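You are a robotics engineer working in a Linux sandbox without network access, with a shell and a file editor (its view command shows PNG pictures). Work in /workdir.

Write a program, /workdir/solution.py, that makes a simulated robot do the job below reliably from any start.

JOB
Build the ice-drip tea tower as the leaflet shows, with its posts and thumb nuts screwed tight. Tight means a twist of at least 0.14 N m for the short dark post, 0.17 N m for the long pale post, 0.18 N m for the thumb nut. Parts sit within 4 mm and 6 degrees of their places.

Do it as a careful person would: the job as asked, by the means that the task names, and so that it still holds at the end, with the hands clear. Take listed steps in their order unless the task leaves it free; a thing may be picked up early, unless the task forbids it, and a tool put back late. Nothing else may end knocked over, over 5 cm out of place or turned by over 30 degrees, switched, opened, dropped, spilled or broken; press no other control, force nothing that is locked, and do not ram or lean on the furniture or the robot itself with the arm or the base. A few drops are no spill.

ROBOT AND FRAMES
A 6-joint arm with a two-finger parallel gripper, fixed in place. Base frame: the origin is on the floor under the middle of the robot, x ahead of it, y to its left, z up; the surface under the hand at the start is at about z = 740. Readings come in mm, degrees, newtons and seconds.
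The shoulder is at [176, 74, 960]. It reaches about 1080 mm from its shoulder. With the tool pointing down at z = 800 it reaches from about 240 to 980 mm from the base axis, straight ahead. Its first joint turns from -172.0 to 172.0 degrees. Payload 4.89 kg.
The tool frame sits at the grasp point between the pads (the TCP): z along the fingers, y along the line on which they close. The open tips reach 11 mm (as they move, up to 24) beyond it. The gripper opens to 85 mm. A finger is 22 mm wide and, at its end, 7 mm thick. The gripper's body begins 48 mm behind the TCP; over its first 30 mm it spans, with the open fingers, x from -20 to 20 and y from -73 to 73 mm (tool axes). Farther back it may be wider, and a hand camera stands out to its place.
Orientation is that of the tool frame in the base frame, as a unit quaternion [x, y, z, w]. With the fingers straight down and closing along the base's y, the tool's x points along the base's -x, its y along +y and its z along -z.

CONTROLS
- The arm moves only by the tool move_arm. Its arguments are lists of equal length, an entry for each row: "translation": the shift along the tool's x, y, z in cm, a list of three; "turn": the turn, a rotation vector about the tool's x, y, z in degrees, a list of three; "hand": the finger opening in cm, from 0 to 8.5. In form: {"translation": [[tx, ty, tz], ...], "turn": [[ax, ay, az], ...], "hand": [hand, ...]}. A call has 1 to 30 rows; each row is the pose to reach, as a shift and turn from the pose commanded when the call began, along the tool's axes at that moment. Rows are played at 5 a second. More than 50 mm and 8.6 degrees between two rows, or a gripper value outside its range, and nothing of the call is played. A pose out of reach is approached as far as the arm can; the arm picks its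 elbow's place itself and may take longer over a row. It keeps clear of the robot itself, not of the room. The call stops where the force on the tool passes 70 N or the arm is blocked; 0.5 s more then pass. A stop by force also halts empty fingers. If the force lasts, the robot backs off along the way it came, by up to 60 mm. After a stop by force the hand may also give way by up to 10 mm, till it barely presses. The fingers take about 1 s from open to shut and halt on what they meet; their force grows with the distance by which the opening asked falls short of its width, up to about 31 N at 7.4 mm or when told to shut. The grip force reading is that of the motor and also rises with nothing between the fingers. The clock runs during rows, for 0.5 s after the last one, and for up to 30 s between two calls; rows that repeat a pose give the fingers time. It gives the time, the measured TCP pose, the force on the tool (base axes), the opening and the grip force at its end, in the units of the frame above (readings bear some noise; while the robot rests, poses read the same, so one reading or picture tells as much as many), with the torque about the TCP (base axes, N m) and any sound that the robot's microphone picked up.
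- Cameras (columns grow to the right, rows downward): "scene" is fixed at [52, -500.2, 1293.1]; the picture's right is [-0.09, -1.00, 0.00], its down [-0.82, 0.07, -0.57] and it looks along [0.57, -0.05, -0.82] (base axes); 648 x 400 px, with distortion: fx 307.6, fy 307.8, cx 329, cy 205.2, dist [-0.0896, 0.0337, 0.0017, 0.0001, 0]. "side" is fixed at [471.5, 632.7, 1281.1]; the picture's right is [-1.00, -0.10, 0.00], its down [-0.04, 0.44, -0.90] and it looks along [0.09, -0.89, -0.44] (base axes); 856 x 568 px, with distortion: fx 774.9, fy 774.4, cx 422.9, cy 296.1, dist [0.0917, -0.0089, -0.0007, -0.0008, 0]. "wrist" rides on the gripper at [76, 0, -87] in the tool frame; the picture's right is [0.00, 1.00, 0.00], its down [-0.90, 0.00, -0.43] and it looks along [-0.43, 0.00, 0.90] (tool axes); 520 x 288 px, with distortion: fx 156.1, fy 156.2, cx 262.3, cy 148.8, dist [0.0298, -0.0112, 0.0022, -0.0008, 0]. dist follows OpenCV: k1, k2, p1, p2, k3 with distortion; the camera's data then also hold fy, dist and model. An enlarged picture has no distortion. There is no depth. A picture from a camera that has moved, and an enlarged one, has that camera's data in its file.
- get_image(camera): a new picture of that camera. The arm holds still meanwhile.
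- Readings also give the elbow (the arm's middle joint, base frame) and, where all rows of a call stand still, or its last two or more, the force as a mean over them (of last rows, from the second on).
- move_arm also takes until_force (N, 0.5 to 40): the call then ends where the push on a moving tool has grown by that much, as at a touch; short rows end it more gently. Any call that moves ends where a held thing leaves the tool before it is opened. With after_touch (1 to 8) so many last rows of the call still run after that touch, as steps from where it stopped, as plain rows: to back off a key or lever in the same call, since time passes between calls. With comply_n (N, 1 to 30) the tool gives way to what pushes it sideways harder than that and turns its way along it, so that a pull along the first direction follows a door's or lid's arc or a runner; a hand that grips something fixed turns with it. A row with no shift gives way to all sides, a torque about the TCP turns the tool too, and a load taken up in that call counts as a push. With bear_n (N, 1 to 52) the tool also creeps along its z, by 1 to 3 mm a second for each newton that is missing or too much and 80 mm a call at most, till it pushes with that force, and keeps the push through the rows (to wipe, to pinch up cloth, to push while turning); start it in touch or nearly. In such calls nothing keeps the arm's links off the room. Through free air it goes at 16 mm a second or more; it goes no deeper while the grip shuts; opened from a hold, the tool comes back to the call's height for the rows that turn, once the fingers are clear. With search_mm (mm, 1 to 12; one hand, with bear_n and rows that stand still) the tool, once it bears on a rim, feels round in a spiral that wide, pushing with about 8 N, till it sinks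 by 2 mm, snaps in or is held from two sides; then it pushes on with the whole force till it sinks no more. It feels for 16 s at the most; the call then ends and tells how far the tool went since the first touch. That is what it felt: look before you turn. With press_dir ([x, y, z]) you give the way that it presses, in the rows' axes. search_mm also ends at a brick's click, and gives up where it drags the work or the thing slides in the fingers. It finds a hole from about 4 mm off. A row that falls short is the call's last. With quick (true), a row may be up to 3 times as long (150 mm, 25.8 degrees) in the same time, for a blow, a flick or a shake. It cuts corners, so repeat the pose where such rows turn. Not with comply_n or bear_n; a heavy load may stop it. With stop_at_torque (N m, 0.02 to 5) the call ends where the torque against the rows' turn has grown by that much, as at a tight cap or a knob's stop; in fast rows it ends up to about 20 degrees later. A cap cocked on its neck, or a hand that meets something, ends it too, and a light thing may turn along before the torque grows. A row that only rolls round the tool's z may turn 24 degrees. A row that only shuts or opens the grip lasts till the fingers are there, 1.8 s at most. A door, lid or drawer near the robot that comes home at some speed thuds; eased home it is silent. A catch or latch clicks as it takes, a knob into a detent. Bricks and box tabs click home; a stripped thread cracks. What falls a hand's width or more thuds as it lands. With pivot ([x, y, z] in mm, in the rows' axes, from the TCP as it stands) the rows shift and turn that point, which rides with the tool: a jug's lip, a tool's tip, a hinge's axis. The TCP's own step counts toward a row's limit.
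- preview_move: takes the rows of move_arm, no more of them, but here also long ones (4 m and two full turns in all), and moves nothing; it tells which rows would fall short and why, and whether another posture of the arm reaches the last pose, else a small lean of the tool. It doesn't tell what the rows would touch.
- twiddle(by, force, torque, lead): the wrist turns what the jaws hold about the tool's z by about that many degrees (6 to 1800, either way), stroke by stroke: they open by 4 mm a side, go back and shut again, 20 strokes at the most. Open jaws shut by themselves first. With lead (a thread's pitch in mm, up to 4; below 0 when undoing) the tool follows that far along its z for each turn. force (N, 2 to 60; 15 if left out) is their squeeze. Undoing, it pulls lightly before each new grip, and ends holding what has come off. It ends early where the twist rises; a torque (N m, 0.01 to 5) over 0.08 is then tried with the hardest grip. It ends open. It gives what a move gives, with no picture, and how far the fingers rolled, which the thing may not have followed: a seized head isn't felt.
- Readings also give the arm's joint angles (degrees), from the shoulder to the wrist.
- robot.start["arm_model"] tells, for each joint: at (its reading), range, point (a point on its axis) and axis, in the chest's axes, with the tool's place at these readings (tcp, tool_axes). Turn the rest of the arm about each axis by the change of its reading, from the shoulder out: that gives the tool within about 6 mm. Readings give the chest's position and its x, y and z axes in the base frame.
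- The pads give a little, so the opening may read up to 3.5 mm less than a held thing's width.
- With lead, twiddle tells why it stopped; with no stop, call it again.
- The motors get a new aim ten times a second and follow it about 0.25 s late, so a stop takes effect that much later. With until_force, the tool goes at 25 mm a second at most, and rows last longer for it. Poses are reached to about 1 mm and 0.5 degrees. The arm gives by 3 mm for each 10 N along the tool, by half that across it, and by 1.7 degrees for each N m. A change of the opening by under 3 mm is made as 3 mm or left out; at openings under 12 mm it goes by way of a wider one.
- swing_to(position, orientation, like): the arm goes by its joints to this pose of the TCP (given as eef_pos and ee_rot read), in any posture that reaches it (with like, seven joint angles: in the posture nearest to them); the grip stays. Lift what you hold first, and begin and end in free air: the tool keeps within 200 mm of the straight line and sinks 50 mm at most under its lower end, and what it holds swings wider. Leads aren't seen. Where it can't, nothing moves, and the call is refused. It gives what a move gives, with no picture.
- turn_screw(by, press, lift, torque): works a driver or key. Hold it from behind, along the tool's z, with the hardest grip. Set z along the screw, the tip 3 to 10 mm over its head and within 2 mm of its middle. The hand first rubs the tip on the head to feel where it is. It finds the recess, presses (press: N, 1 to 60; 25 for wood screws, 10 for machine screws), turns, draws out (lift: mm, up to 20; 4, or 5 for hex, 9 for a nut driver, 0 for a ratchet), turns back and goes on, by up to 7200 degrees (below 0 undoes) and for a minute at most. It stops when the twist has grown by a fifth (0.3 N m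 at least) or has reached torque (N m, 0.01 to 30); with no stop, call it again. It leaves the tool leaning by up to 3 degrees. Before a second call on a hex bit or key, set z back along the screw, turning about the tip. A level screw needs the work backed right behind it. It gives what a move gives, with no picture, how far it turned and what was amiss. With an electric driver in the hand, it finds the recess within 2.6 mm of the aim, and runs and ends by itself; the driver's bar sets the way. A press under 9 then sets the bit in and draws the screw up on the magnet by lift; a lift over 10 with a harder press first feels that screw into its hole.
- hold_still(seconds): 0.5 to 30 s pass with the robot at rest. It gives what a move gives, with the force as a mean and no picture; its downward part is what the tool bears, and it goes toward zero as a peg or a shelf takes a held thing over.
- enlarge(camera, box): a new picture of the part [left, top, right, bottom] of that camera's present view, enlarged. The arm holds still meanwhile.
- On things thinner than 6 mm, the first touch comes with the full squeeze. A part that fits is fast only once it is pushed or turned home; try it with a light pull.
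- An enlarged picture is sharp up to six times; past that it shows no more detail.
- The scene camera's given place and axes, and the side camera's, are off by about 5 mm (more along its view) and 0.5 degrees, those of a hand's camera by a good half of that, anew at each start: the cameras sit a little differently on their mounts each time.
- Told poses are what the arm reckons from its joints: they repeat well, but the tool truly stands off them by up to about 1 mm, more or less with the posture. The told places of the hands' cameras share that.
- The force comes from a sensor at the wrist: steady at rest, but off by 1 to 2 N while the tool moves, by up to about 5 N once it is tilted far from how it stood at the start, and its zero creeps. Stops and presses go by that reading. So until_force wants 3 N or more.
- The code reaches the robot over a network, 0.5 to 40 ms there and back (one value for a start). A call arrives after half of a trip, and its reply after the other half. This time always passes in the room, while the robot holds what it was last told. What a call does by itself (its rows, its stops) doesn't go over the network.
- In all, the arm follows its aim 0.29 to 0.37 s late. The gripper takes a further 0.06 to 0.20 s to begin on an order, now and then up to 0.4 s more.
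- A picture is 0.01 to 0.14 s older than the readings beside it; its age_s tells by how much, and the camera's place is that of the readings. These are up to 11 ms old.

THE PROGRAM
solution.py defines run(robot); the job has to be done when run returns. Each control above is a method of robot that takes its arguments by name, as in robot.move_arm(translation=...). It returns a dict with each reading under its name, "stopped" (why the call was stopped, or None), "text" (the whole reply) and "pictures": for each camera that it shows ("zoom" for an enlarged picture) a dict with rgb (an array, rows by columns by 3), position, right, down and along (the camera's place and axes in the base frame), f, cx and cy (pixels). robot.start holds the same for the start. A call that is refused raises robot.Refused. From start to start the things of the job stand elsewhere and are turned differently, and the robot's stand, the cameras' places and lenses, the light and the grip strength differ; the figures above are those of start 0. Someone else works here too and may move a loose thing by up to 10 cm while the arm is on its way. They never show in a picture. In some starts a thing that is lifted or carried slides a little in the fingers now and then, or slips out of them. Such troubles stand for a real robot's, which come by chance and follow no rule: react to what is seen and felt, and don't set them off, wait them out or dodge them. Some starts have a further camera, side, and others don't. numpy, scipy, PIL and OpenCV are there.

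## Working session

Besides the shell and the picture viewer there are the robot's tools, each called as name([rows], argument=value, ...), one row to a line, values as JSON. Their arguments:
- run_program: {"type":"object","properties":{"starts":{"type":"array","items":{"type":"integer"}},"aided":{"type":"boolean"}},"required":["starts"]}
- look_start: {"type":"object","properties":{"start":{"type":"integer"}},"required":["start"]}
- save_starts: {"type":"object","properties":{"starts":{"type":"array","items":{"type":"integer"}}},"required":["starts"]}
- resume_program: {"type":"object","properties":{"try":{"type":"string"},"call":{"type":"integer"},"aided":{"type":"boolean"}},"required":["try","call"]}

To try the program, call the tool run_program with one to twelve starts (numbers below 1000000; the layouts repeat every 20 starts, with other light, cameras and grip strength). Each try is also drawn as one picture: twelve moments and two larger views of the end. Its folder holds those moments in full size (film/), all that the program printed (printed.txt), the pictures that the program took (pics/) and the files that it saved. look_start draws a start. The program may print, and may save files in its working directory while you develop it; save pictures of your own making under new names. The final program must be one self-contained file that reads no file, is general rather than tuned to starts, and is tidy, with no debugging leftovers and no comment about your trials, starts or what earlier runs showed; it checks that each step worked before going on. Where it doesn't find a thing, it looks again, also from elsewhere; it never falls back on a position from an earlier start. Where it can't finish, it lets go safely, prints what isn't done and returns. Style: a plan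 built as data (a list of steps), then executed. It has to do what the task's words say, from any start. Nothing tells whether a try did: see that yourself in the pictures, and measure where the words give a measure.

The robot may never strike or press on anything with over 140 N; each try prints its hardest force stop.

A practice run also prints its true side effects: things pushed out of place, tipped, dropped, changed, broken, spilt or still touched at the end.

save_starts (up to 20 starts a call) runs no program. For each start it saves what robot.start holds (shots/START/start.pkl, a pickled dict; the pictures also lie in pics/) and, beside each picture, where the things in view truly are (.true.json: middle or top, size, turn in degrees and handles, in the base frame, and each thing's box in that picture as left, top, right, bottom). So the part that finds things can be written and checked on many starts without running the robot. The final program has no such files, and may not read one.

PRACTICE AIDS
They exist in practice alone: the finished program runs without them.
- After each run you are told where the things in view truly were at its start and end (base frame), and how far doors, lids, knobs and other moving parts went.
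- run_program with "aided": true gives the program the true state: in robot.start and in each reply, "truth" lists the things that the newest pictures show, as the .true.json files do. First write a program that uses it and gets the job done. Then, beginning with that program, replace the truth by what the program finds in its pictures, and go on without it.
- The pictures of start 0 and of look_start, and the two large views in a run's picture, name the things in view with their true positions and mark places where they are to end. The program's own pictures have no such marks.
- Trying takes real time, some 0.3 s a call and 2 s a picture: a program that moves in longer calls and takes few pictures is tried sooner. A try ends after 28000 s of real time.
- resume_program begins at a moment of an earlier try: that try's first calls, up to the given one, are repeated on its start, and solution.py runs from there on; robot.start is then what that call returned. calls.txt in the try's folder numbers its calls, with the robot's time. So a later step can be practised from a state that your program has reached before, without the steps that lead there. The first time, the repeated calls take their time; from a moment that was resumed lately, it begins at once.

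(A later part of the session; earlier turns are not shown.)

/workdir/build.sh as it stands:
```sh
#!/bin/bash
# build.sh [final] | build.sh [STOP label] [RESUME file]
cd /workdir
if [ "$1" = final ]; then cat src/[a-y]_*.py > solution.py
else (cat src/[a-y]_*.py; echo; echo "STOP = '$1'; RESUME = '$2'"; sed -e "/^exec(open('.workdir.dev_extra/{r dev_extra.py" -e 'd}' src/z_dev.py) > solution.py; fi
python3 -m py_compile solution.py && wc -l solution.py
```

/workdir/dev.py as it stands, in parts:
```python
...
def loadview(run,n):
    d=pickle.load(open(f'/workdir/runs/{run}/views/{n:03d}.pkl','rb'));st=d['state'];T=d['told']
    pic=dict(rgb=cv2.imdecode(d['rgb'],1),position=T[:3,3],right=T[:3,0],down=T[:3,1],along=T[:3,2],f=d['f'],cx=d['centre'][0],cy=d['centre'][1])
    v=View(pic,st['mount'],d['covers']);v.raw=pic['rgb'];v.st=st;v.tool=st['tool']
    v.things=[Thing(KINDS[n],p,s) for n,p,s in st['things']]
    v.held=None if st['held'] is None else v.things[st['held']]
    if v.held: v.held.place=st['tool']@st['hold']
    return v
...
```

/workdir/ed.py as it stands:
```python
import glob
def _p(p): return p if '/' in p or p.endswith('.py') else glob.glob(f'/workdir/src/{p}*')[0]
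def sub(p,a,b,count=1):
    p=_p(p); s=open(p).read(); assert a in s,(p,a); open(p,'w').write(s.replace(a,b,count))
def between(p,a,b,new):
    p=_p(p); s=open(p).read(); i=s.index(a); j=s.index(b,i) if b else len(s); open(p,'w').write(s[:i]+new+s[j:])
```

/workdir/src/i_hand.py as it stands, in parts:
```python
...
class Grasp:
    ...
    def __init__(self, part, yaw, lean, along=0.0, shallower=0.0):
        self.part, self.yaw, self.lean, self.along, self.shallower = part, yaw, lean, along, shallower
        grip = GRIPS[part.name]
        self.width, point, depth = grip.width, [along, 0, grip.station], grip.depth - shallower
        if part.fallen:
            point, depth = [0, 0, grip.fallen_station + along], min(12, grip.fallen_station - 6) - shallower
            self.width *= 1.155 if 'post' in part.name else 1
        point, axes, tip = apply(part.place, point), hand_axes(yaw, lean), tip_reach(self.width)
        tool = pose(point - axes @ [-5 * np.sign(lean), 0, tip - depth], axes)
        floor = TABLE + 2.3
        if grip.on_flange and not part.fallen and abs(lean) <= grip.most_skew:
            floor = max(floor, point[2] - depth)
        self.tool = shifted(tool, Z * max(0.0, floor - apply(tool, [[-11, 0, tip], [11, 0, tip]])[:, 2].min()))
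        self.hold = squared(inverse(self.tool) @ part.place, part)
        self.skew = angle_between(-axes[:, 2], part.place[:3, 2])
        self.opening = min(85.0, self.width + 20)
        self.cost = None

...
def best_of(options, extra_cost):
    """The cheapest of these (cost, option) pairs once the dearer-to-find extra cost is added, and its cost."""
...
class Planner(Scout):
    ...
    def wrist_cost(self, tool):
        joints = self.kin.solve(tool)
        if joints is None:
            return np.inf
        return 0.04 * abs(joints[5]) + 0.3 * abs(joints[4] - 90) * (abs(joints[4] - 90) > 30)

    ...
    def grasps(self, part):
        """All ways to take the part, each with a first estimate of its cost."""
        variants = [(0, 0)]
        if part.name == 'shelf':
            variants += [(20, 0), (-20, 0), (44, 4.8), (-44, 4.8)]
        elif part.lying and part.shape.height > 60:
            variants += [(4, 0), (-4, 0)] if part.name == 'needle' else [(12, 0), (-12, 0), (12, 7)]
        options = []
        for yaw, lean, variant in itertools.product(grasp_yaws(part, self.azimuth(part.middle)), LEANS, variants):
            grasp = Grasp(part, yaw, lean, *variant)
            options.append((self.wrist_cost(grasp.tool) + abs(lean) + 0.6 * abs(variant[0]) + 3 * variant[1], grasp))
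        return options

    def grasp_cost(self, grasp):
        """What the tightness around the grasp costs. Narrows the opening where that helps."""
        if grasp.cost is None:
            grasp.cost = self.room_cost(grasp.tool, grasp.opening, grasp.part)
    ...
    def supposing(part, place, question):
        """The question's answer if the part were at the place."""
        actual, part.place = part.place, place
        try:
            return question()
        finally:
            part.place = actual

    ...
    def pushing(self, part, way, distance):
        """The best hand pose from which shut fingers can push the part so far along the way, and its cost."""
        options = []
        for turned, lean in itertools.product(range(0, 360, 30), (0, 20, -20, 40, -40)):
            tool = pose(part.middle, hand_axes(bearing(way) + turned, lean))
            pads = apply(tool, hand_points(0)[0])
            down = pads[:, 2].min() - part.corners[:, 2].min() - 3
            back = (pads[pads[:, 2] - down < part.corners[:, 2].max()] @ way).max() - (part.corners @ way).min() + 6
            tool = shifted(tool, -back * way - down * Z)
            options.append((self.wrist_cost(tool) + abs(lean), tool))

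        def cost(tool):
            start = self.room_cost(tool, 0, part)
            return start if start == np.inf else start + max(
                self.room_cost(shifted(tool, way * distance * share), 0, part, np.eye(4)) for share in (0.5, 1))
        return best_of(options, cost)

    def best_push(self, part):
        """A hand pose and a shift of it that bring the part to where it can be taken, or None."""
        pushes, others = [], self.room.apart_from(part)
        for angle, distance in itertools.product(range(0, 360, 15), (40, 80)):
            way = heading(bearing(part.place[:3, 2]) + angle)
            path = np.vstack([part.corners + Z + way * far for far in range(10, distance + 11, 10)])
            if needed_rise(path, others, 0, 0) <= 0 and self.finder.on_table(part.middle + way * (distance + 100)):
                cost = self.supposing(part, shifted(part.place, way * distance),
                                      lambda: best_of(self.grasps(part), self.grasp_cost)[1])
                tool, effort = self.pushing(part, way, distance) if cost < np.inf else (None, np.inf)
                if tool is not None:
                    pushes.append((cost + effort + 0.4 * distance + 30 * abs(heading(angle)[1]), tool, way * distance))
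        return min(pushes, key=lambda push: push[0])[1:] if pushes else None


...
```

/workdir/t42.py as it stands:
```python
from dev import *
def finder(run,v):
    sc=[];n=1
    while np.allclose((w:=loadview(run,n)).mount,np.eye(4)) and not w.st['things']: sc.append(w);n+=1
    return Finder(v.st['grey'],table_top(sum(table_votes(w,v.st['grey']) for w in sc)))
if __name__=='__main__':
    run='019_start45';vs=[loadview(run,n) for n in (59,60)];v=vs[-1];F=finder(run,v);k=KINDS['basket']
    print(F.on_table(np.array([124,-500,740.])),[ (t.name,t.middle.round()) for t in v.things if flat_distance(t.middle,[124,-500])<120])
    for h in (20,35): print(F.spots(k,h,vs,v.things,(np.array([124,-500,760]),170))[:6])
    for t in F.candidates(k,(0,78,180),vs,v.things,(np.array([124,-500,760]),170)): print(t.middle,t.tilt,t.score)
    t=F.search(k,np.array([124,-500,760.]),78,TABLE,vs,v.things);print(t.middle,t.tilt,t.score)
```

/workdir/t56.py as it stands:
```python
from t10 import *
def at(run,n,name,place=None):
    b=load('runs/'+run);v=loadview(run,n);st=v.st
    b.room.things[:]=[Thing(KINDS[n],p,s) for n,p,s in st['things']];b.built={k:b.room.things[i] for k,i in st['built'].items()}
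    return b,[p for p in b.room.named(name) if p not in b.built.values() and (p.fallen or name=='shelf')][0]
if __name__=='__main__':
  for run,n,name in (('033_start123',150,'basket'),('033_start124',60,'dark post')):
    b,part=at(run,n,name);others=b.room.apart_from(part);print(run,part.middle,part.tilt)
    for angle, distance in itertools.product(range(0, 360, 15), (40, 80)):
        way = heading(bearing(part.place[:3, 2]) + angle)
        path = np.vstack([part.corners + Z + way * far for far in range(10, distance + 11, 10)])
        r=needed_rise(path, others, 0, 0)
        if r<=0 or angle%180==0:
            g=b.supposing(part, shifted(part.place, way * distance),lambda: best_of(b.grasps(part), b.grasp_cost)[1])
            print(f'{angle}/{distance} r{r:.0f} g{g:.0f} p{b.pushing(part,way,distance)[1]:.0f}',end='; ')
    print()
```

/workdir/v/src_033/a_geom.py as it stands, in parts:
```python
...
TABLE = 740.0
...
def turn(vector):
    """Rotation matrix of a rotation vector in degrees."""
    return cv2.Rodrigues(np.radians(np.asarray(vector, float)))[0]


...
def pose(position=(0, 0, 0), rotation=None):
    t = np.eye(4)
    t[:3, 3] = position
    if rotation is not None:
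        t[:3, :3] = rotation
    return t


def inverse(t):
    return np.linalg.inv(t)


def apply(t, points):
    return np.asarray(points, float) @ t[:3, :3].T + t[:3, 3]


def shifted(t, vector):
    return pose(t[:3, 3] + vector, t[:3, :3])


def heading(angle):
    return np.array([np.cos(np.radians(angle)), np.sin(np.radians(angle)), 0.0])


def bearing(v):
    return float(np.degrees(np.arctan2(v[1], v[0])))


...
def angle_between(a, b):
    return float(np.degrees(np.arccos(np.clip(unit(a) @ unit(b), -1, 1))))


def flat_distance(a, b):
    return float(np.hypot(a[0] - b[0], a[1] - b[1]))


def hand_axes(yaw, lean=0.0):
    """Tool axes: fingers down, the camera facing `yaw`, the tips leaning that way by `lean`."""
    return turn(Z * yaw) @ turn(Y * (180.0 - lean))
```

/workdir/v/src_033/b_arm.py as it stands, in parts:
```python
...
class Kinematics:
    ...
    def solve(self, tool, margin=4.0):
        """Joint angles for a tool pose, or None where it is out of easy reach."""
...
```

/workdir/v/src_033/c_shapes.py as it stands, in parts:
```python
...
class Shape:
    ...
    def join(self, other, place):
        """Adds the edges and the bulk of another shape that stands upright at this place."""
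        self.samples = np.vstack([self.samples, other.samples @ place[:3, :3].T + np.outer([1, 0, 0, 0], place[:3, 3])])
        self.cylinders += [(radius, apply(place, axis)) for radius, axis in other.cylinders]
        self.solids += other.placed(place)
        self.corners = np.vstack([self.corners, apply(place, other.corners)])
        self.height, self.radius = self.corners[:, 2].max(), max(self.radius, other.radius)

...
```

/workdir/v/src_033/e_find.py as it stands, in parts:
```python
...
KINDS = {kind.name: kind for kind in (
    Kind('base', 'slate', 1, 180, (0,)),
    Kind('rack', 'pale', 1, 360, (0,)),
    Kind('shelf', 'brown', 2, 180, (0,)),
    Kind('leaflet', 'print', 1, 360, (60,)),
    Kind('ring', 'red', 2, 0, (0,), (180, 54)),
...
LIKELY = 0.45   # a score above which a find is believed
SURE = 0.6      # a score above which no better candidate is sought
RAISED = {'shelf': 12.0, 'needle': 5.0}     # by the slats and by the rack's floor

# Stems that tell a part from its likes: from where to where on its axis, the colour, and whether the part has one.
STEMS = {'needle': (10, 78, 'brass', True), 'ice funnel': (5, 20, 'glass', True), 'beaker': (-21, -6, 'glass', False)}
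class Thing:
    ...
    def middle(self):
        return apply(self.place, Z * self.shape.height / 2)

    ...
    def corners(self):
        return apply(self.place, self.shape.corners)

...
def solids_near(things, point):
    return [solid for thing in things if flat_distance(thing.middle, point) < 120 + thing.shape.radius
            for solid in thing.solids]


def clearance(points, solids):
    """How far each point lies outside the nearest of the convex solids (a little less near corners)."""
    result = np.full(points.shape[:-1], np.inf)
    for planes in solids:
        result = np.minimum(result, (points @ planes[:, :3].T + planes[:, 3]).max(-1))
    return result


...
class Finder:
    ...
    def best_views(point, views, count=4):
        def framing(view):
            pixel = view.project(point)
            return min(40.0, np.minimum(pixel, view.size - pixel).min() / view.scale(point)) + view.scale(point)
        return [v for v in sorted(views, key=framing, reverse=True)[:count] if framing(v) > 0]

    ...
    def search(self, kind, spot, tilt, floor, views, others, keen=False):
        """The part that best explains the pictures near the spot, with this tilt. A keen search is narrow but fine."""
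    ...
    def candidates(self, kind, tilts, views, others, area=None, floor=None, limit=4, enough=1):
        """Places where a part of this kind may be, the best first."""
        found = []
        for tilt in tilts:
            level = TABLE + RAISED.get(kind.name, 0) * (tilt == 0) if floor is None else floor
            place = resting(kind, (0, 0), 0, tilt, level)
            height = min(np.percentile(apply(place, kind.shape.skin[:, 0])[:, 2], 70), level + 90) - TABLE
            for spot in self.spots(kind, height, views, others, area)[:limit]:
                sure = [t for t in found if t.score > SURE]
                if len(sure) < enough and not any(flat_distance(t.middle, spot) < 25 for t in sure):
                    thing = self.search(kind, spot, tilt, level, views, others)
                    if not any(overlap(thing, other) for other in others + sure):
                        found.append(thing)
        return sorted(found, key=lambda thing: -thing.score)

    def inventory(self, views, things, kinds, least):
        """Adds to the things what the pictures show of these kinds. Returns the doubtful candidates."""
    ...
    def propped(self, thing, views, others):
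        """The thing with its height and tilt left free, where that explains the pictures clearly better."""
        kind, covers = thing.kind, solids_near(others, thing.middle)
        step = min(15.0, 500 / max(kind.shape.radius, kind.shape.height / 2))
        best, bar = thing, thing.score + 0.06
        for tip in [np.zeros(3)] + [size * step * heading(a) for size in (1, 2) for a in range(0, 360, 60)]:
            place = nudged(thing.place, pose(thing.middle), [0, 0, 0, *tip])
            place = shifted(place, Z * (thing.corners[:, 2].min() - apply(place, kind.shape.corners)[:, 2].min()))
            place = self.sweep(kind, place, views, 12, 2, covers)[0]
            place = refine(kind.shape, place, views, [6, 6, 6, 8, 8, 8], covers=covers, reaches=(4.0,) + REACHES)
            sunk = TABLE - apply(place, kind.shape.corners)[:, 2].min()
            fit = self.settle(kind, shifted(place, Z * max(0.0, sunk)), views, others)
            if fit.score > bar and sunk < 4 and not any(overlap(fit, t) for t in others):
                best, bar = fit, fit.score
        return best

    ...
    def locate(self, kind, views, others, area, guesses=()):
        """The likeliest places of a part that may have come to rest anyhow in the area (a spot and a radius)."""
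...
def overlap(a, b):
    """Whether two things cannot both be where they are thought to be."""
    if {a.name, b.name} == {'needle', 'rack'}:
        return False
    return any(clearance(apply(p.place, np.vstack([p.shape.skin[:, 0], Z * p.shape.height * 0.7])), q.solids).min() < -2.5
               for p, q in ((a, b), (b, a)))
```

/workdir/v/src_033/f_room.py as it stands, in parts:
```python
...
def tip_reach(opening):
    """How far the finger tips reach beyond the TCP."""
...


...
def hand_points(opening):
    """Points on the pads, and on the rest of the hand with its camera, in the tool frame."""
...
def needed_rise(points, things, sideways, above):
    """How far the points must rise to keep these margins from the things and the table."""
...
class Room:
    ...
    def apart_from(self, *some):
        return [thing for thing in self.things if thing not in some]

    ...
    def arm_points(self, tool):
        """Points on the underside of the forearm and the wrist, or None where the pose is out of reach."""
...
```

```bash
cd /workdir && python3 - <<'E'
from ed import *
sub('i_hand','''            pads = apply(tool, hand_points(0)[0])
            down = pads[:, 2].min() - part.corners[:, 2].min() - 3
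            back = (pads[pads[:, 2] - down < part.corners[:, 2].max()] @ way).max() - (part.corners @ way).min() + 6
''','''            hand = apply(tool, np.vstack(hand_points(0)))
            down = hand[:, 2].min() - part.corners[:, 2].min() - 3
            back = (hand[hand[:, 2] - down < part.corners[:, 2].max() + 3] @ way).max() - (part.corners @ way).min() + 6
''')
sub('i_hand',"itertools.product(range(0, 360, 15), (40, 80))","itertools.product(range(0, 360, 15), (40, 80, 130))")
s=open('t56.py').read().replace("(40, 80))","(40, 80, 130))").replace("60,'dark post'","102,'dark post'").replace("('033_start124',102","('033_start124',70").replace("if r<=0 or angle%180==0","if angle%180 in (0,15,165)")
s=s.replace("    print()","    print();t0=time.time();r=b.best_push(part);print(r and (angle_between(r[0][:3,2],-Z),r[1]),time.time()-t0)")
s=s.replace("('033_start124',70","('033_start124',55")
open('t56.py','w').write(s)
E
./build.sh; grep -n "INJECT push" runs/033_start124/log.txt; python3 t56.py
```

```text
2227 solution.py
100:[ 317.1 c148 p56]   !! INJECT push <dark post [ 523.1 -239.4  752.5] tilt90 s0.71>
033_start123 [ 627.91 -326.37  762.2 ] 78.43661316973906
0/40 r-1 ginf pinf; 0/80 r-1 ginf pinf; 0/130 r50 ginf pinf; 15/40 r-1 ginf pinf; 15/80 r-1 g43 pinf; 15/130 r48 ginf pinf; 165/40 r-1 ginf pinf; 165/80 r-1 g43 pinf; 165/130 r13 g35 pinf; 180/40 r-1 ginf pinf; 180/80 r-1 ginf pinf; 180/130 r16 ginf pinf; 195/40 r19 ginf pinf; 195/80 r23 ginf pinf; 195/130 r23 ginf pinf; 345/40 r19 ginf p75; 345/80 r23 ginf p153; 345/130 r35 ginf pinf; 
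None 8.253176212310791
033_start124 [ 523.06 -239.39  752.5 ] 90.0
0/40 r-1 ginf p3; 0/80 r-1 ginf p3; 0/130 r-1 g78 p15; 15/40 r-1 ginf pinf; 15/80 r-1 g69 pinf; 15/130 r-1 g10 p165; 165/40 r-1 ginf pinf; 165/80 r23 g10 pinf; 165/130 r105 g66 pinf; 180/40 r-1 ginf p27; 180/80 r23 g10 p15; 180/130 r23 ginf p15; 195/40 r21 ginf p17; 195/80 r23 g10 p87; 195/130 r23 ginf pinf; 345/40 r21 ginf p0; 345/80 r21 ginf p38; 345/130 r21 ginf pinf; 
(0.0, array([87.26, 96.36,  0.  ])) 8.508491516113281
```

```bash
cd /workdir && cat > t57.py <<'E'
from t56 import *
b,part=at('033_start123',150,'basket');others=b.room.apart_from(part)
print([(t.name,t.middle.round()) for t in others if flat_distance(t.middle,part.middle)<330 and t not in b.built.values()], 'axis',bearing(part.place[:3,2]))
def why(tool,op=0,margin=2.5):
    if b.kin.solve(tool) is None: return 'ik'
    pads,body=(apply(tool,p) for p in hand_points(op));arm=b.room.arm_points(tool);o=set()
    for t in others:
        if needed_rise(pads+Z*.1,[t],2.5,.5)>0:o.add('p:'+t.name)
        if needed_rise(body,[t],2.5,6)>0:o.add('b:'+t.name)
        if needed_rise(arm,[t],12.5,10.5)>0:o.add('a:'+t.name)
    if needed_rise(body,[part],2,2)>0:o.add('self')
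    return ','.join(sorted(o)) or 'OK'
for ang in (15,165):
  way=heading(bearing(part.place[:3,2])+ang)
  for turned, lean in itertools.product((0,90,180,270), (0, 20, -20, 40, -40)):
    tool = pose(part.middle, hand_axes(bearing(way) + turned, lean))
    hand = apply(tool, np.vstack(hand_points(0)))
    down = hand[:, 2].min() - part.corners[:, 2].min() - 3
    back = (hand[hand[:, 2] - down < part.corners[:, 2].max() + 3] @ way).max() - (part.corners @ way).min() + 6
    tool = shifted(tool, -back * way - down * Z)
    print(ang,turned,lean,f'{back:.0f}',why(tool)[:45],'|',why(shifted(tool,way*80))[:45])
E
python3 t57.py
```

```text
[('leaflet', array([ 887., -347.,  870.])), ('shelf', array([709., -52., 757.])), ('nut', array([ 550., -218.,  748.])), ('nut', array([ 350., -280.,  748.])), ('ice funnel', array([ 409., -390.,  786.]))] axis -47.62653259125842
15 0 0 43 b:beaker,b:leaf funnel,b:ring,b:shelf,p:base | a:pale post,b:shelf
15 0 20 47 a:pale post,b:beaker,b:dark post,b:leaf funne | a:pale post,b:beaker,b:leaf funnel,b:ring,b:s
15 0 -20 58 b:beaker,b:leaf funnel,b:ring,b:shelf,p:base | b:shelf,self
15 0 40 53 b:base,b:beaker,b:dark post,b:pale post,b:she | a:pale post,b:base,b:beaker,b:leaf funnel,b:p
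15 0 -40 75 b:base,b:beaker,b:leaf funnel,b:ring,b:shelf, | a:pale post,b:base,b:shelf,self
15 90 0 59 b:leaf funnel,b:ring,b:shelf,p:base | a:pale post,b:dark post,b:pale post,b:shelf,s
15 90 20 95 a:pale post,b:dark post,b:leaf funnel,b:pale  | a:pale post,b:beaker,b:leaf funnel,b:ring,b:s
15 90 -20 95 b:pale post,p:base | a:pale post,b:leaf funnel,p:base,self
15 90 40 95 b:base,b:beaker,b:dark post,b:leaf funnel,b:p | a:leaf funnel,a:pale post,b:base,b:beaker,b:l
15 90 -40 95 p:base | a:pale post,p:base,self
15 180 0 43 b:beaker,b:leaf funnel,b:ring,b:shelf,p:base | ik
15 180 20 58 ik | ik
15 180 -20 47 a:pale post,b:beaker,b:dark post,b:leaf funne | a:pale post,b:beaker,b:leaf funnel,b:ring,b:s
15 180 40 179 ik | ik
15 180 -40 53 b:base,b:beaker,b:dark post,b:pale post,b:she | ik
15 270 0 59 b:shelf,p:base | a:pale post,self
15 270 20 95 p:base | a:pale post,p:base,self
15 270 -20 95 a:pale post,b:dark post,b:leaf funnel,b:pale  | a:pale post,b:beaker,b:leaf funnel,b:ring,b:s
15 270 40 95 p:base | a:pale post,p:base,self
15 270 -40 95 b:base,b:beaker,b:dark post,b:leaf funnel,b:p | a:leaf funnel,a:pale post,b:base,b:beaker,b:l
165 0 0 45 a:pale post,b:beaker,b:leaf funnel,b:ring,b:s | a:pale post,b:shelf,self
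165 0 20 49 b:dark post,b:leaflet,b:pale post,b:shelf,p:b | b:beaker,b:leaf funnel,b:ring,b:shelf,self
165 0 -20 61 a:pale post,b:beaker,b:dark post,b:leaf funne | b:beaker,b:shelf
165 0 40 55 a:leaflet,b:base,b:dark post,b:leaflet,b:pale | a:pale post,b:base,b:beaker,b:leaf funnel,b:r
165 0 -40 77 a:dark post,a:pale post,a:shelf,b:base,b:beak | b:base,b:beaker,b:leaf funnel,b:shelf,self
165 90 0 61 b:dark post,b:pale post,b:shelf,p:base | a:pale post,self
165 90 20 97 a:pale post,b:leaflet,p:base | p:base,self
165 90 -20 97 a:pale post,b:dark post,b:pale post,b:shelf,p | a:pale post,b:beaker,b:leaf funnel,b:pale pos
165 90 40 97 a:pale post,b:leaflet,p:base | p:base,self
165 90 -40 97 b:base,b:beaker,b:dark post,b:leaf funnel,b:p | a:leaf funnel,a:pale post,b:base,b:beaker,b:d
165 180 0 45 a:pale post,b:beaker,b:leaf funnel,b:ring,b:s | a:pale post,b:shelf,self
165 180 20 61 a:pale post,b:beaker,b:dark post,b:leaf funne | b:beaker,b:shelf
165 180 -20 49 b:dark post,b:pale post,b:shelf,p:base | b:beaker,b:leaf funnel,b:ring,b:shelf,self
165 180 40 181 a:dark post,a:leaf funnel,a:pale post,a:ring, | a:dark post,a:ice funnel,a:pale post,a:shelf,
165 180 -40 55 a:leaflet,b:base,b:dark post,b:pale post,b:sh | a:pale post,b:base,b:beaker,b:leaf funnel,b:r
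165 270 0 61 b:dark post,b:pale post,b:shelf,p:base | a:pale post,b:leaf funnel,b:ring,b:shelf,self
165 270 20 97 a:pale post,b:dark post,b:pale post,b:shelf,p | a:pale post,b:beaker,b:leaf funnel,b:pale pos
165 270 -20 97 a:pale post,b:leaflet,b:pale post,p:base | b:leaf funnel,p:base,self
165 270 40 97 b:base,b:beaker,b:dark post,b:leaf funnel,b:p | a:leaf funnel,a:pale post,b:base,b:beaker,b:d
165 270 -40 97 a:pale post,b:leaflet,p:base | p:base,self
```

```bash
cd /workdir && ./lg.sh 033_start120 | grep "shelf" | cut -c1-170 | head -40; grep -n "hand 45.0" runs/033_start120/log.txt | cut -c1-150; ./lg.sh 033_start122 | grep "^needle" | cut -c1-170 | head -50
```

```text
lower shelf: 495 c208 !! INJECT row 12 of 20
lower shelf: 501 c211 !! INJECT at [ 563.3 -369. 902.8] None
lower shelf: 501 c211 !! TROUBLE the arm was stopped (the held thing left the tool)
lower shelf: 501 c211 > recover lower shelf
lower shelf: 541 c245 > find_again <shelf [ 563.3 -368.8 768.7] tilt0 s0.87> ()
lower shelf: 551 c250 locate shelf (view82,view83) (<shelf [ 605.2 -361.7 755.8] tilt22 s0.59>) TRUE d[2.8 0.7 2.2] tilt32
lower shelf: 572 c257 locate closer (view84,view85,view86) (<shelf [ 607.3 -361.2 758.9] tilt32 s0.82>) TRUE d[ 0.7 0.2 -0.9] tilt32
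upper shelf: 1134 c519 < choose (<grasp shelf yaw282 lean0 skew32 open74 along20>,None)
upper shelf: 1144 c526 !! TROUBLE the fingers did not close on the shelf as they should
upper shelf: 1144 c526 > recover upper shelf
upper shelf: 1188 c562 > find_again <shelf [ 608.2 -361.1 758.9] tilt32 s0.79> ()
upper shelf: 1198 c567 locate shelf (view192,view193) (<shelf [ 607.8 -361.1 758.9] tilt32 s0.86>) TRUE d[ 1.2 0.1 -0.9] tilt30
upper shelf: 1213 c574 locate closer (view194,view195,view196) (<shelf [ 608.2 -360.9 758.2] tilt31 s0.84>) TRUE d[ 0.8 -0.1 -0.2] tilt30
upper shelf: 1213 c574 < choose (<grasp shelf yaw282 lean0 skew31 open74 along20>,None)
upper shelf: 1227 c583 !! TROUBLE the fingers did not close on the shelf as they should
upper shelf: 1227 c583 > recover upper shelf
upper shelf: 1268 c617 > find_again <shelf [ 608.1 -361. 758.2] tilt31 s0.83> ()
upper shelf: 1277 c622 locate shelf (view215,view216) (<shelf [ 613.2 -359.5 745. ] tilt0 s0.87>) TRUE d[0.8 0.5 0. ] tilt0
upper shelf: 1293 c629 locate closer (view217,view218,view219) (<shelf [ 613.3 -359.3 745. ] tilt0 s0.87>) TRUE d[0.7 0.3 0. ] tilt0
upper shelf: 1293 c629 < choose (<grasp shelf yaw278 lean-36 skew36 open74 along0>,None)
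upper shelf: 1310 c639 !! INJECT row 1 of 10
upper shelf: 1313 c642 !! INJECT at [ 595.6 -376. 954.8] None
upper shelf: 1313 c642 !! TROUBLE the arm was stopped (the held thing left the tool)
upper shelf: 1313 c642 > recover upper shelf
upper shelf: 1353 c676 > find_again <shelf [ 595. -365.6 745.3] tilt0 s0.87> ()
upper shelf: 1363 c681 locate shelf (view238,view239) (<shelf [ 620.8 -362. 745. ] tilt0 s0.89>) TRUE d[ 0.2 -0. 0. ] tilt0
upper shelf: 1378 c688 locate closer (view240,view241,view242) (<shelf [ 620.9 -361.9 745. ] tilt0 s0.87>) TRUE d[ 0.1 -0.1 0. ] tilt0
upper shelf: 1378 c688 < choose (<grasp shelf yaw281 lean-24 skew24 open74 along0>,None)
67:[ 150.3 c87 p33]     . move 13 hand 45.0 {'until_force': 5}   [721.  -78.4 809.8] F [0.5 0.6 0.5] op 44.7 0.1 
127:[ 341.6 c154 p50]     . move 13 hand 45.0 {'until_force': 5}   [780.2  -0.2 809.9] F [-0.2 -1.4  1.2] op 44.7 0.0 
179:[ 494.7 c207 p66]     . move 1 hand 45.0    [ 742.4 -294.6  769.2] F [0.3 0.5 0.7] op 54.1 21.4 
183:[ 501.7 c211 p66]     . move 1 hand 45.0    [ 563.3 -369.   902.8] F [-0.2  0.1  0.6] op 44.7 0.0 
206:[ 583.2 c264 p89]     . move 1 hand 45.0    [ 694.2 -218.3  768.5] F [-0.2 -0.1  0.8] op 54.1 17.2 
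211:[ 595.5 c270 p90]     . move 20 hand 45.0 {'until_force': 4} stopped in row 18: TOUCH  [ 480.4 -373.4  858.8] F [-0.8 -0.4  1.3] op 54.1 17.6 
224:[ 614.5 c284 p95]     . move 13 hand 45.0 {'until_force': 5}   [591.4 -54.3 825.6] F [ 0.6 -0.2  0.4] op 45.2 0.0 
253:[ 734.8 c314 p103]     . move 13 hand 45.0 {'until_force': 5}   [ 563.8 -100.5  826.2] F [-0.7 -0.8  1.4] op 45.2 0.0 
421:[1144.0 c526 p175]     . move 1 hand 45.0    [ 618.7 -358.7  797.1] F [ 0.  -0.5  1.2] op 45.2 0.0 
444:[1227.4 c583 p199]     . move 1 hand 45.0    [ 617.8 -358.4  795.3] F [ 0.1 -1.2  1.4] op 45.2 0.0 
467:[1308.8 c638 p222]     . move 1 hand 45.0    [ 614.6 -369.8  764. ] F [ 0.2 -1.3 -0.2] op 54.1 17.6 
471:[1313.5 c642 p222]     . move 1 hand 45.0    [ 595.6 -376.   954.8] F [ 0.9 -0.4 -0.9] op 45.2 0.2 
495:[1394.0 c697 p245]     . move 1 hand 45.0    [ 623.  -372.6  765.4] F [ 0.7 -1.5  1. ] op 54.1 17.6 
500:[1403.6 c702 p246]     . move 20 hand 45.0 {'until_force': 4} stopped in row 18: TOUCH  [ 475.  -383.5  971.4] F [ 0.1 -1.1  0.8] op 54.1 18.1 
needle: 1810 c731 !! INJECT row 3 of 13
needle: 1814 c734 !! INJECT at [ 361.2 -635.4 1083.5] None
needle: 1814 c734 !! TROUBLE the arm was stopped (the held thing left the tool)
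needle: 1814 c734 > recover needle
needle: 1862 c771 > find_again <needle [ 360.9 -634.4 823. ] tilt1 s0.69> ()
needle: 1870 c776 locate needle (view261,view262) (<needle [ 385.8 -643.3 779.1] tilt85 s0.60>) TRUE d[-0.8 0.3 0.9] tilt84
needle: 1891 c783 locate closer (view263,view264,view265) (<needle [ 385.4 -642.3 780.2] tilt84 s0.76>) TRUE d[-0.4 -0.7 -0.2] tilt84
needle: 1891 c783 !! INJECT push <needle [ 385.4 -642.3 780.2] tilt84 s0.76>
needle: 1891 c783 < best_push (T[ 439. -604.4 801.7],[-32.64 -23.12 0. ]) cpu14.7
needle: 1928 c790 > find_again <needle [ 385.4 -642.3 780.2] tilt84 s0.76>
needle: 1935 c795 locate needle (view266,view267) (<needle [ 354.7 -664.3 779.1] tilt85 s0.63>) TRUE d[0.3 0.3 1.9] tilt85
needle: 1958 c802 locate closer (view268,view269,view270) (<needle [ 355. -663.7 781.1] tilt85 s0.78>) TRUE d[ 0. -0.3 -0.1] tilt85
needle: 1958 c802 < best_push (T[ 409.9 -627.8 800.9],[-33.5 -21.85 0. ]) cpu8.7
needle: 1988 c809 > find_again <needle [ 355. -663.7 781.1] tilt85 s0.78>
needle: 1995 c814 locate needle (view271,view272) (<needle [ 323.7 -684.3 779.1] tilt85 s0.63>) TRUE d[-0.7 1.3 1.9] tilt86
needle: 2017 c821 locate closer (view273,view274,view275) (<needle [ 323.5 -683.1 780.7] tilt86 s0.79>) TRUE d[-0.5 0.1 0.3] tilt86
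needle: 2017 c821 < best_push (T[ 264.6 -720. 800.3],[33.9 21.23 0. ]) cpu4.3
needle: 2044 c828 > find_again <needle [ 323.5 -683.1 780.7] tilt86 s0.79>
needle: 2050 c833 locate needle (view276,view277) (<needle [ 347.3 -670.2 779.1] tilt85 s0.60>,<needle [ 299.7 -707.6 770.2] tilt105 s0.32>) TRUE d[-0.3 0.2 1.9] tilt85
needle: 2073 c840 locate closer (view278,view279,view280) (<needle [ 346.8 -669.6 780.8] tilt85 s0.76>) TRUE d[ 0.2 -0.4 0.2] tilt85
needle: 2073 c840 < best_push (T[ 402.9 -635.5 800.8],[-34.17 -20.79 0. ]) cpu5.9
needle: 2097 c847 > find_again <needle [ 346.8 -669.6 780.8] tilt85 s0.76>
needle: 2104 c852 locate needle (view281,view282) (<needle [ 316.4 -690.7 779.1] tilt85 s0.62>) TRUE d[-0.4 0.7 0.9] tilt86
needle: 2125 c859 locate closer (view283,view284,view285) (<needle [ 316.6 -689.5 779.8] tilt86 s0.74>) TRUE d[-0.6 -0.5 0.2] tilt86
needle: 2125 c859 < best_push (T[ 256.6 -724.6 799.1],[34.53 20.18 0. ]) cpu3.9
needle: 2148 c866 > find_again <needle [ 316.6 -689.5 779.8] tilt86 s0.74>
needle: 2154 c871 locate needle (view286,view287) (<needle [ 331.7 -688.8 779.1] tilt85 s0.60>) TRUE d[-0.7 -0.2 1.9] tilt85
needle: 2172 c878 locate closer (view288,view289,view290) (<needle [ 331.6 -688.5 780.7] tilt85 s0.79>) TRUE d[-0.6 -0.5 0.3] tilt85
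needle: 2172 c878 < best_push (T[ 383.4 -641.5 800.6],[-29.61 -26.89 0. ]) cpu3.4
needle: 2197 c885 > find_again <needle [ 331.6 -688.5 780.7] tilt85 s0.79>
needle: 2203 c890 locate needle (view291,view292) (<needle [ 307.3 -710.9 779.1] tilt85 s0.67>) TRUE d[-0.3 -0.1 0.9] tilt86
needle: 2222 c897 locate closer (view293,view294,view295) (<needle [ 307.4 -710.6 779.9] tilt86 s0.77>) TRUE d[-0.4 -0.4 0.1] tilt86
needle: 2222 c897 < best_push (T[ 357.7 -662.1 799.1],[-28.8 -27.76 0. ]) cpu3.2
needle: 2244 c904 > find_again <needle [ 307.4 -710.6 779.9] tilt86 s0.77>
needle: 2250 c909 locate needle (view296,view297) (<needle [ 283.2 -735.8 779.1] tilt85 s0.68>) TRUE d[-0.2 -0.2 0.9] tilt86
needle: 2273 c916 locate closer (view298,view299,view300) (<needle [ 283.1 -735.6 780.3] tilt86 s0.78>) TRUE d[-0.1 -0.4 -0.3] tilt86
needle: 2273 c916 !! TROUBLE the needle cannot be taken upright
needle: 2273 c916 > recover needle
needle: 2290 c924 < best_push (T[ 332.6 -686.2 799.8],[-28.33 -28.24 0. ]) cpu2.5
needle: 2310 c931 > find_again <needle [ 283.1 -735.6 780.3] tilt86 s0.78>
needle: 2316 c936 locate needle (view303,view304) (<needle [ 255.2 -764.1 772.6] tilt96 s0.59>) TRUE d[2.8 4.1 7.4] tilt86
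needle: 2342 c943 locate closer (view305,view306,view307) (<needle [ 259.3 -760. 776.6] tilt81 s0.46>,<needle [ 308.2 -699. 765.3] tilt85 s0.24>) TRUE d[-1.3 -0. 3.4] til
needle: 2342 c943 < choose (<grasp needle yaw226 lean0 skew81 open40 along0>,T[ 211.4 -649.1 742.5])
needle: 2355 c946 confirm view308 True <needle [ 258.4 -760.3 776.6] tilt81 s0.66> moved [-0.8 -0.3 -0. ] -0.7 TRUE d[-0.4 0.3 3.4] tilt86
needle: 2356 c948 confirm view309 True <needle [ 257.8 -760.3 776.6] tilt82 s0.66> moved [-0.6 -0. -0. ] 0.0 TRUE d[0.2 0.3 3.4] tilt86
needle: 2358 c950 confirm view310 True <needle [ 257.5 -760.8 776.5] tilt82 s0.56> moved [-0.3 -0.5 -0. ] -0.0 TRUE d[0.5 0.8 3.5] tilt86
needle: 2366 c955 track view311 change [ 0. -0.3 0.9] [-0.1 -3.4] sup 0.85 z32.3 tilt84.5 TRUE d[-0.4 1.8 1.8] tilt85
needle: 2376 c960 > find_again <needle [ 200. -600. 750.5] tilt81 s0.56>
needle: 2382 c965 locate needle (view312,view313) (<needle [ 199. -598.7 747.1] tilt85 s0.65>) TRUE d[-0. -0.3 -0.1] tilt85
needle: 2399 c972 locate closer (view314,view315,view316) (<needle [ 199.2 -598.9 747.1] tilt85 s0.72>) TRUE d[-0.2 -0.1 -0.1] tilt85
```

```bash
cd /workdir && python3 - <<'E'
from ed import *
sub('i_hand',"        floor = TABLE + 2.3\n","        floor = (part.corners[:, 2].min() if part.fallen else TABLE) + 2.3\n")
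sub('i_hand',"            variants += [(20, 0), (-20, 0), (44, 4.8), (-44, 4.8)]\n","            variants = [] if part.fallen else variants + [(20, 0), (-20, 0), (44, 4.8), (-44, 4.8)]\n")
sub('i_hand','''        options = []
        for turned, lean in itertools.product(range(0, 360, 30), (0, 20, -20, 40, -40)):
            tool = pose(part.middle, hand_axes(bearing(way) + turned, lean))
            hand = apply(tool, np.vstack(hand_points(0)))
            down = hand[:, 2].min() - part.corners[:, 2].min() - 3
            back = (hand[hand[:, 2] - down < part.corners[:, 2].max() + 3] @ way).max() - (part.corners @ way).min() + 6
            tool = shifted(tool, -back * way - down * Z)
            options.append((self.wrist_cost(tool) + abs(lean), tool))
''','''        frame, options = pose(part.middle, turn(Z * bearing(way))), []
        corners = apply(inverse(frame), part.corners)
        low, high = corners.min(0), corners.max(0)
        for turned, lean in itertools.product(range(0, 360, 30), (0, 20, -20, 40, -40)):
            axes = hand_axes(turned, lean)
            hand = (np.vstack(hand_points(0)) - Z * tip_reach(0)) @ axes.T
            up = low[2] + 3 - hand[:, 2].min()
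            meeting = hand[(hand[:, 2] + up < high[2] + 3) & (hand[:, 1] > low[1] - 5) & (hand[:, 1] < high[1] + 5)]
            tool = frame @ pose([low[0] - 6 - meeting[:, 0].max(), 0, up], axes) @ pose(-Z * tip_reach(0))
            options.append((self.wrist_cost(tool) + abs(lean), tool))
''')
sub('i_hand','''        """A hand pose and a shift of it that bring the part to where it can be taken, or None."""
''','''        """A hand pose and a shift of it that bring the part to where it can be taken, or at least elsewhere; or None."""
''')
sub('i_hand','''                cost = self.supposing(part, shifted(part.place, way * distance),
                                      lambda: best_of(self.grasps(part), self.grasp_cost)[1])
                tool, effort = self.pushing(part, way, distance) if cost < np.inf else (None, np.inf)
                if tool is not None:
                    pushes.append((cost + effort + 0.4 * distance + 30 * abs(heading(angle)[1]), tool, way * distance))
''','''                tool, cost = self.pushing(part, way, distance)
                if tool is not None:
                    taking = self.supposing(part, shifted(part.place, way * distance),
                                            lambda: best_of(self.grasps(part), self.grasp_cost)[1])
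                    cost += min(taking + 0.4 * distance, 600 - 2 * distance) + 30 * abs(heading(angle)[1])
                    pushes.append((cost, tool, way * distance))
''')
sub('e_find','''                    thing = self.search(kind, spot, tilt, level, views, others)
                    if not any(overlap(thing, other) for other in others + sure):
''','''                    thing = self.search(kind, spot, tilt, level, views, others)
                    if kind.name in LONG and any(overlap(thing, other) for other in others) and \\
                            clearance(thing.middle, solids_near(others, thing.middle)) > 5:
                        thing = self.propped(thing, self.best_views(thing.middle, views), others)
                    if not any(overlap(thing, other) for other in others + sure):
''')
sub('e_find',"""        best, bar = thing, thing.score + 0.06
""","""        best, bar = thing, 0 if any(overlap(thing, other) for other in others) else thing.score + 0.06
""")
sub('e_find',"""RAISED = {'shelf': 12.0, 'needle': 5.0}     # by the slats and by the rack's floor
""","""RAISED = {'shelf': 12.0, 'needle': 5.0}     # by the slats and by the rack's floor
LONG = ('shelf', 'dark post', 'pale post', 'needle')    # those that may come to lie with one end on another thing
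""")
E
./build.sh; python3 t56.py; cat t40.py; cat > t58.py <<'E'
from t42 import *
run='033_start126';vs=[loadview(run,n) for n in (91,92)];v=vs[-1];F=finder(run,v);k=KINDS['shelf'];t0=time.time()
print([(t.middle.round(1),round(t.tilt),round(t.score,2)) for t in F.locate(k,vs,v.things,(np.array([653.4,-448.2,769.1]),170))],time.time()-t0)
vs=[loadview(run,n) for n in range(93,106)];vs=[w for w in vs if w.tool[2,3]>1050];th=list(v.things);t0=time.time()
d=F.inventory(vs,th,[k],LIKELY);print(len(vs),[(t.middle.round(1),round(t.tilt),round(t.score,2)) for t in th[len(v.things):]+d],time.time()-t0)
E
python3 t58.py
```

```text
2234 solution.py
033_start123 [ 627.91 -326.37  762.2 ] 78.43661316973906
0/40 r-1 ginf p112; 0/80 r-1 ginf p123; 0/130 r50 ginf p123; 15/40 r-1 ginf pinf; 15/80 r-1 g43 pinf; 15/130 r48 ginf pinf; 165/40 r-1 ginf pinf; 165/80 r-1 g43 pinf; 165/130 r13 g35 pinf; 180/40 r-1 ginf p66; 180/80 r-1 ginf p89; 180/130 r16 ginf p89; 195/40 r19 ginf p64; 195/80 r23 ginf p87; 195/130 r23 ginf pinf; 345/40 r19 ginf p51; 345/80 r23 ginf p63; 345/130 r35 ginf pinf; 
(39.99999999999999, array([-53.92,  59.1 ,   0.  ])) 10.148399591445923
033_start124 [ 523.06 -239.39  752.5 ] 90.0
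0/40 r-1 ginf p3; 0/80 r-1 ginf p3; 0/130 r-1 g78 p15; 15/40 r-1 ginf pinf; 15/80 r-1 g69 pinf; 15/130 r-1 g10 pinf; 165/40 r-1 ginf pinf; 165/80 r23 g10 pinf; 165/130 r105 g66 pinf; 180/40 r-1 ginf p27; 180/80 r23 g10 p15; 180/130 r23 ginf p15; 195/40 r21 ginf p17; 195/80 r23 g10 p123; 195/130 r23 ginf pinf; 345/40 r21 ginf p0; 345/80 r21 ginf p38; 345/130 r21 ginf pinf; 
(0.0, array([87.26, 96.36,  0.  ])) 6.360493421554565
# offline: redo every recorded locate
from dev import *
import re
from multiprocessing import Pool
def jobs(run):
    out=[];spot=None
    for l in open(f'runs/{run}/log.txt'):
        if m:=re.search(r'> look_for .*?> \[(.*?)\] .* (\d+)$',l): spot=np.array(m[1].split(),float);rad=int(m[2])
        if (m:=re.search(r'locate ([a-z ]+) \((view.*?)\) (.*)',l)) and spot is not None: out.append((run,m[1],[int(x) for x in re.findall(r'\d+',m[2])],spot,rad,m[3]))
    return out
def one(a):
    run,name,ns,spot,rad,old=a;vs=[loadview(run,n) for n in ns];v=vs[-1]
    sc=[];n=1
    while np.allclose((w:=loadview(run,n)).mount,np.eye(4)) and not w.st['things']: sc.append(w);n+=1
    F=Finder(v.st['grey'],table_top(sum(table_votes(w,v.st['grey']) for w in sc)));t0=time.process_time()
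    r=F.locate(KINDS[name],vs,v.things,(spot,rad))
    r0=r=(r+[None])[0]
    if r is not None and r.score<SURE: r=(F.scrutinize(r,vs,v.things)+[None])[0]
    tr=[t for t in v.st['truth'] or () if t['name'].endswith(name) and flat_distance(t['centre'],spot)<rad+30]
    return f"{run} {name} {ns} FIRST {None if r0 is None else (round(r0.tilt),round(r0.score,2))} NEW {None if r is None else (r.middle.round(0),round(r.tilt),round(r.score,2))} TRUE {[(np.round(t['centre']),t['tilt']) for t in tr]} {time.process_time()-t0:.1f}s".replace('array','')
if __name__=='__main__':
    J=[j for r in sys.argv[1:] for j in jobs(os.path.basename(r))]
    J=[j for j in J if not (m:=re.search(r' s(0\.\d+)>',j[-1])) or float(m[1])<0.62]
    with Pool(2) as P:
        for t in P.imap(one,J): print(t,flush=True)
[(array([ 702.7, -430.9,  761.6]), 6, 0.84)] 2.0114188194274902
13 [(array([ 702.2, -430.9,  763.6]), 6, 0.86)] 2.6071441173553467
```

```bash
cd /workdir; ls; cat build.sh; wc -l src/*; ls runs | tail -20
```

```text
__pycache__
all5.sh
build.sh
dev.py
dev_extra.py
ed.py
exp_collect.py
inject.on
inject.py
lg.sh
meas.py
mont.py
pics
runs
sh.py
shots
solution.py
src
start0
t1.py
t10.py
t11.py
t12.py
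t13.py
t14.py
t15.py
t16.py
t17.py
t18.py
t19.py
t2.py
t20.py
t21.py
t22.py
t23.py
t24.py
t25.py
t26.py
t27.py
t28.py
t3.py
t30.py
t31.py
t32.py
t33.py
t34.py
t35.py
t36.py
t37.py
t4.py
t40.py
t41.py
t42.py
t43.py
t44.py
t45.py
t46.py
t47.py
t48.py
t49.py
t5.py
t50.py
t51.py
t52.py
t53.py
t54.py
t55.py
t56.py
t57.py
t58.py
t6.py
t7.py
t8.py
t9.py
tt.py
v
x1.py
x2.py
x3.py
x4.py
xb.sh
#!/bin/bash
# build.sh [final] | build.sh [STOP label] [RESUME file]
cd /workdir
if [ "$1" = final ]; then cat src/[a-y]_*.py > solution.py
else (cat src/[a-y]_*.py; echo; echo "STOP = '$1'; RESUME = '$2'"; sed -e "/^exec(open('.workdir.dev_extra/{r dev_extra.py" -e 'd}' src/z_dev.py) > solution.py; fi
python3 -m py_compile solution.py && wc -l solution.py
    74 src/a_geom.py
   140 src/b_arm.py
   219 src/c_shapes.py
   203 src/d_view.py
   400 src/e_find.py
   117 src/f_room.py
    48 src/g_eyes.py
   197 src/h_work.py
   386 src/i_hand.py
   309 src/j_build.py
    97 src/z_dev.py
  2190 total
023_start114
023_start115
023_start119
024_start119
025_start119
026_start119
027_start119
028_start119
029_start119
030_start119
031_start119
032_start119
033_start120
033_start122
033_start123
033_start124
033_start125
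033_start126
033_start130
033_start137
```

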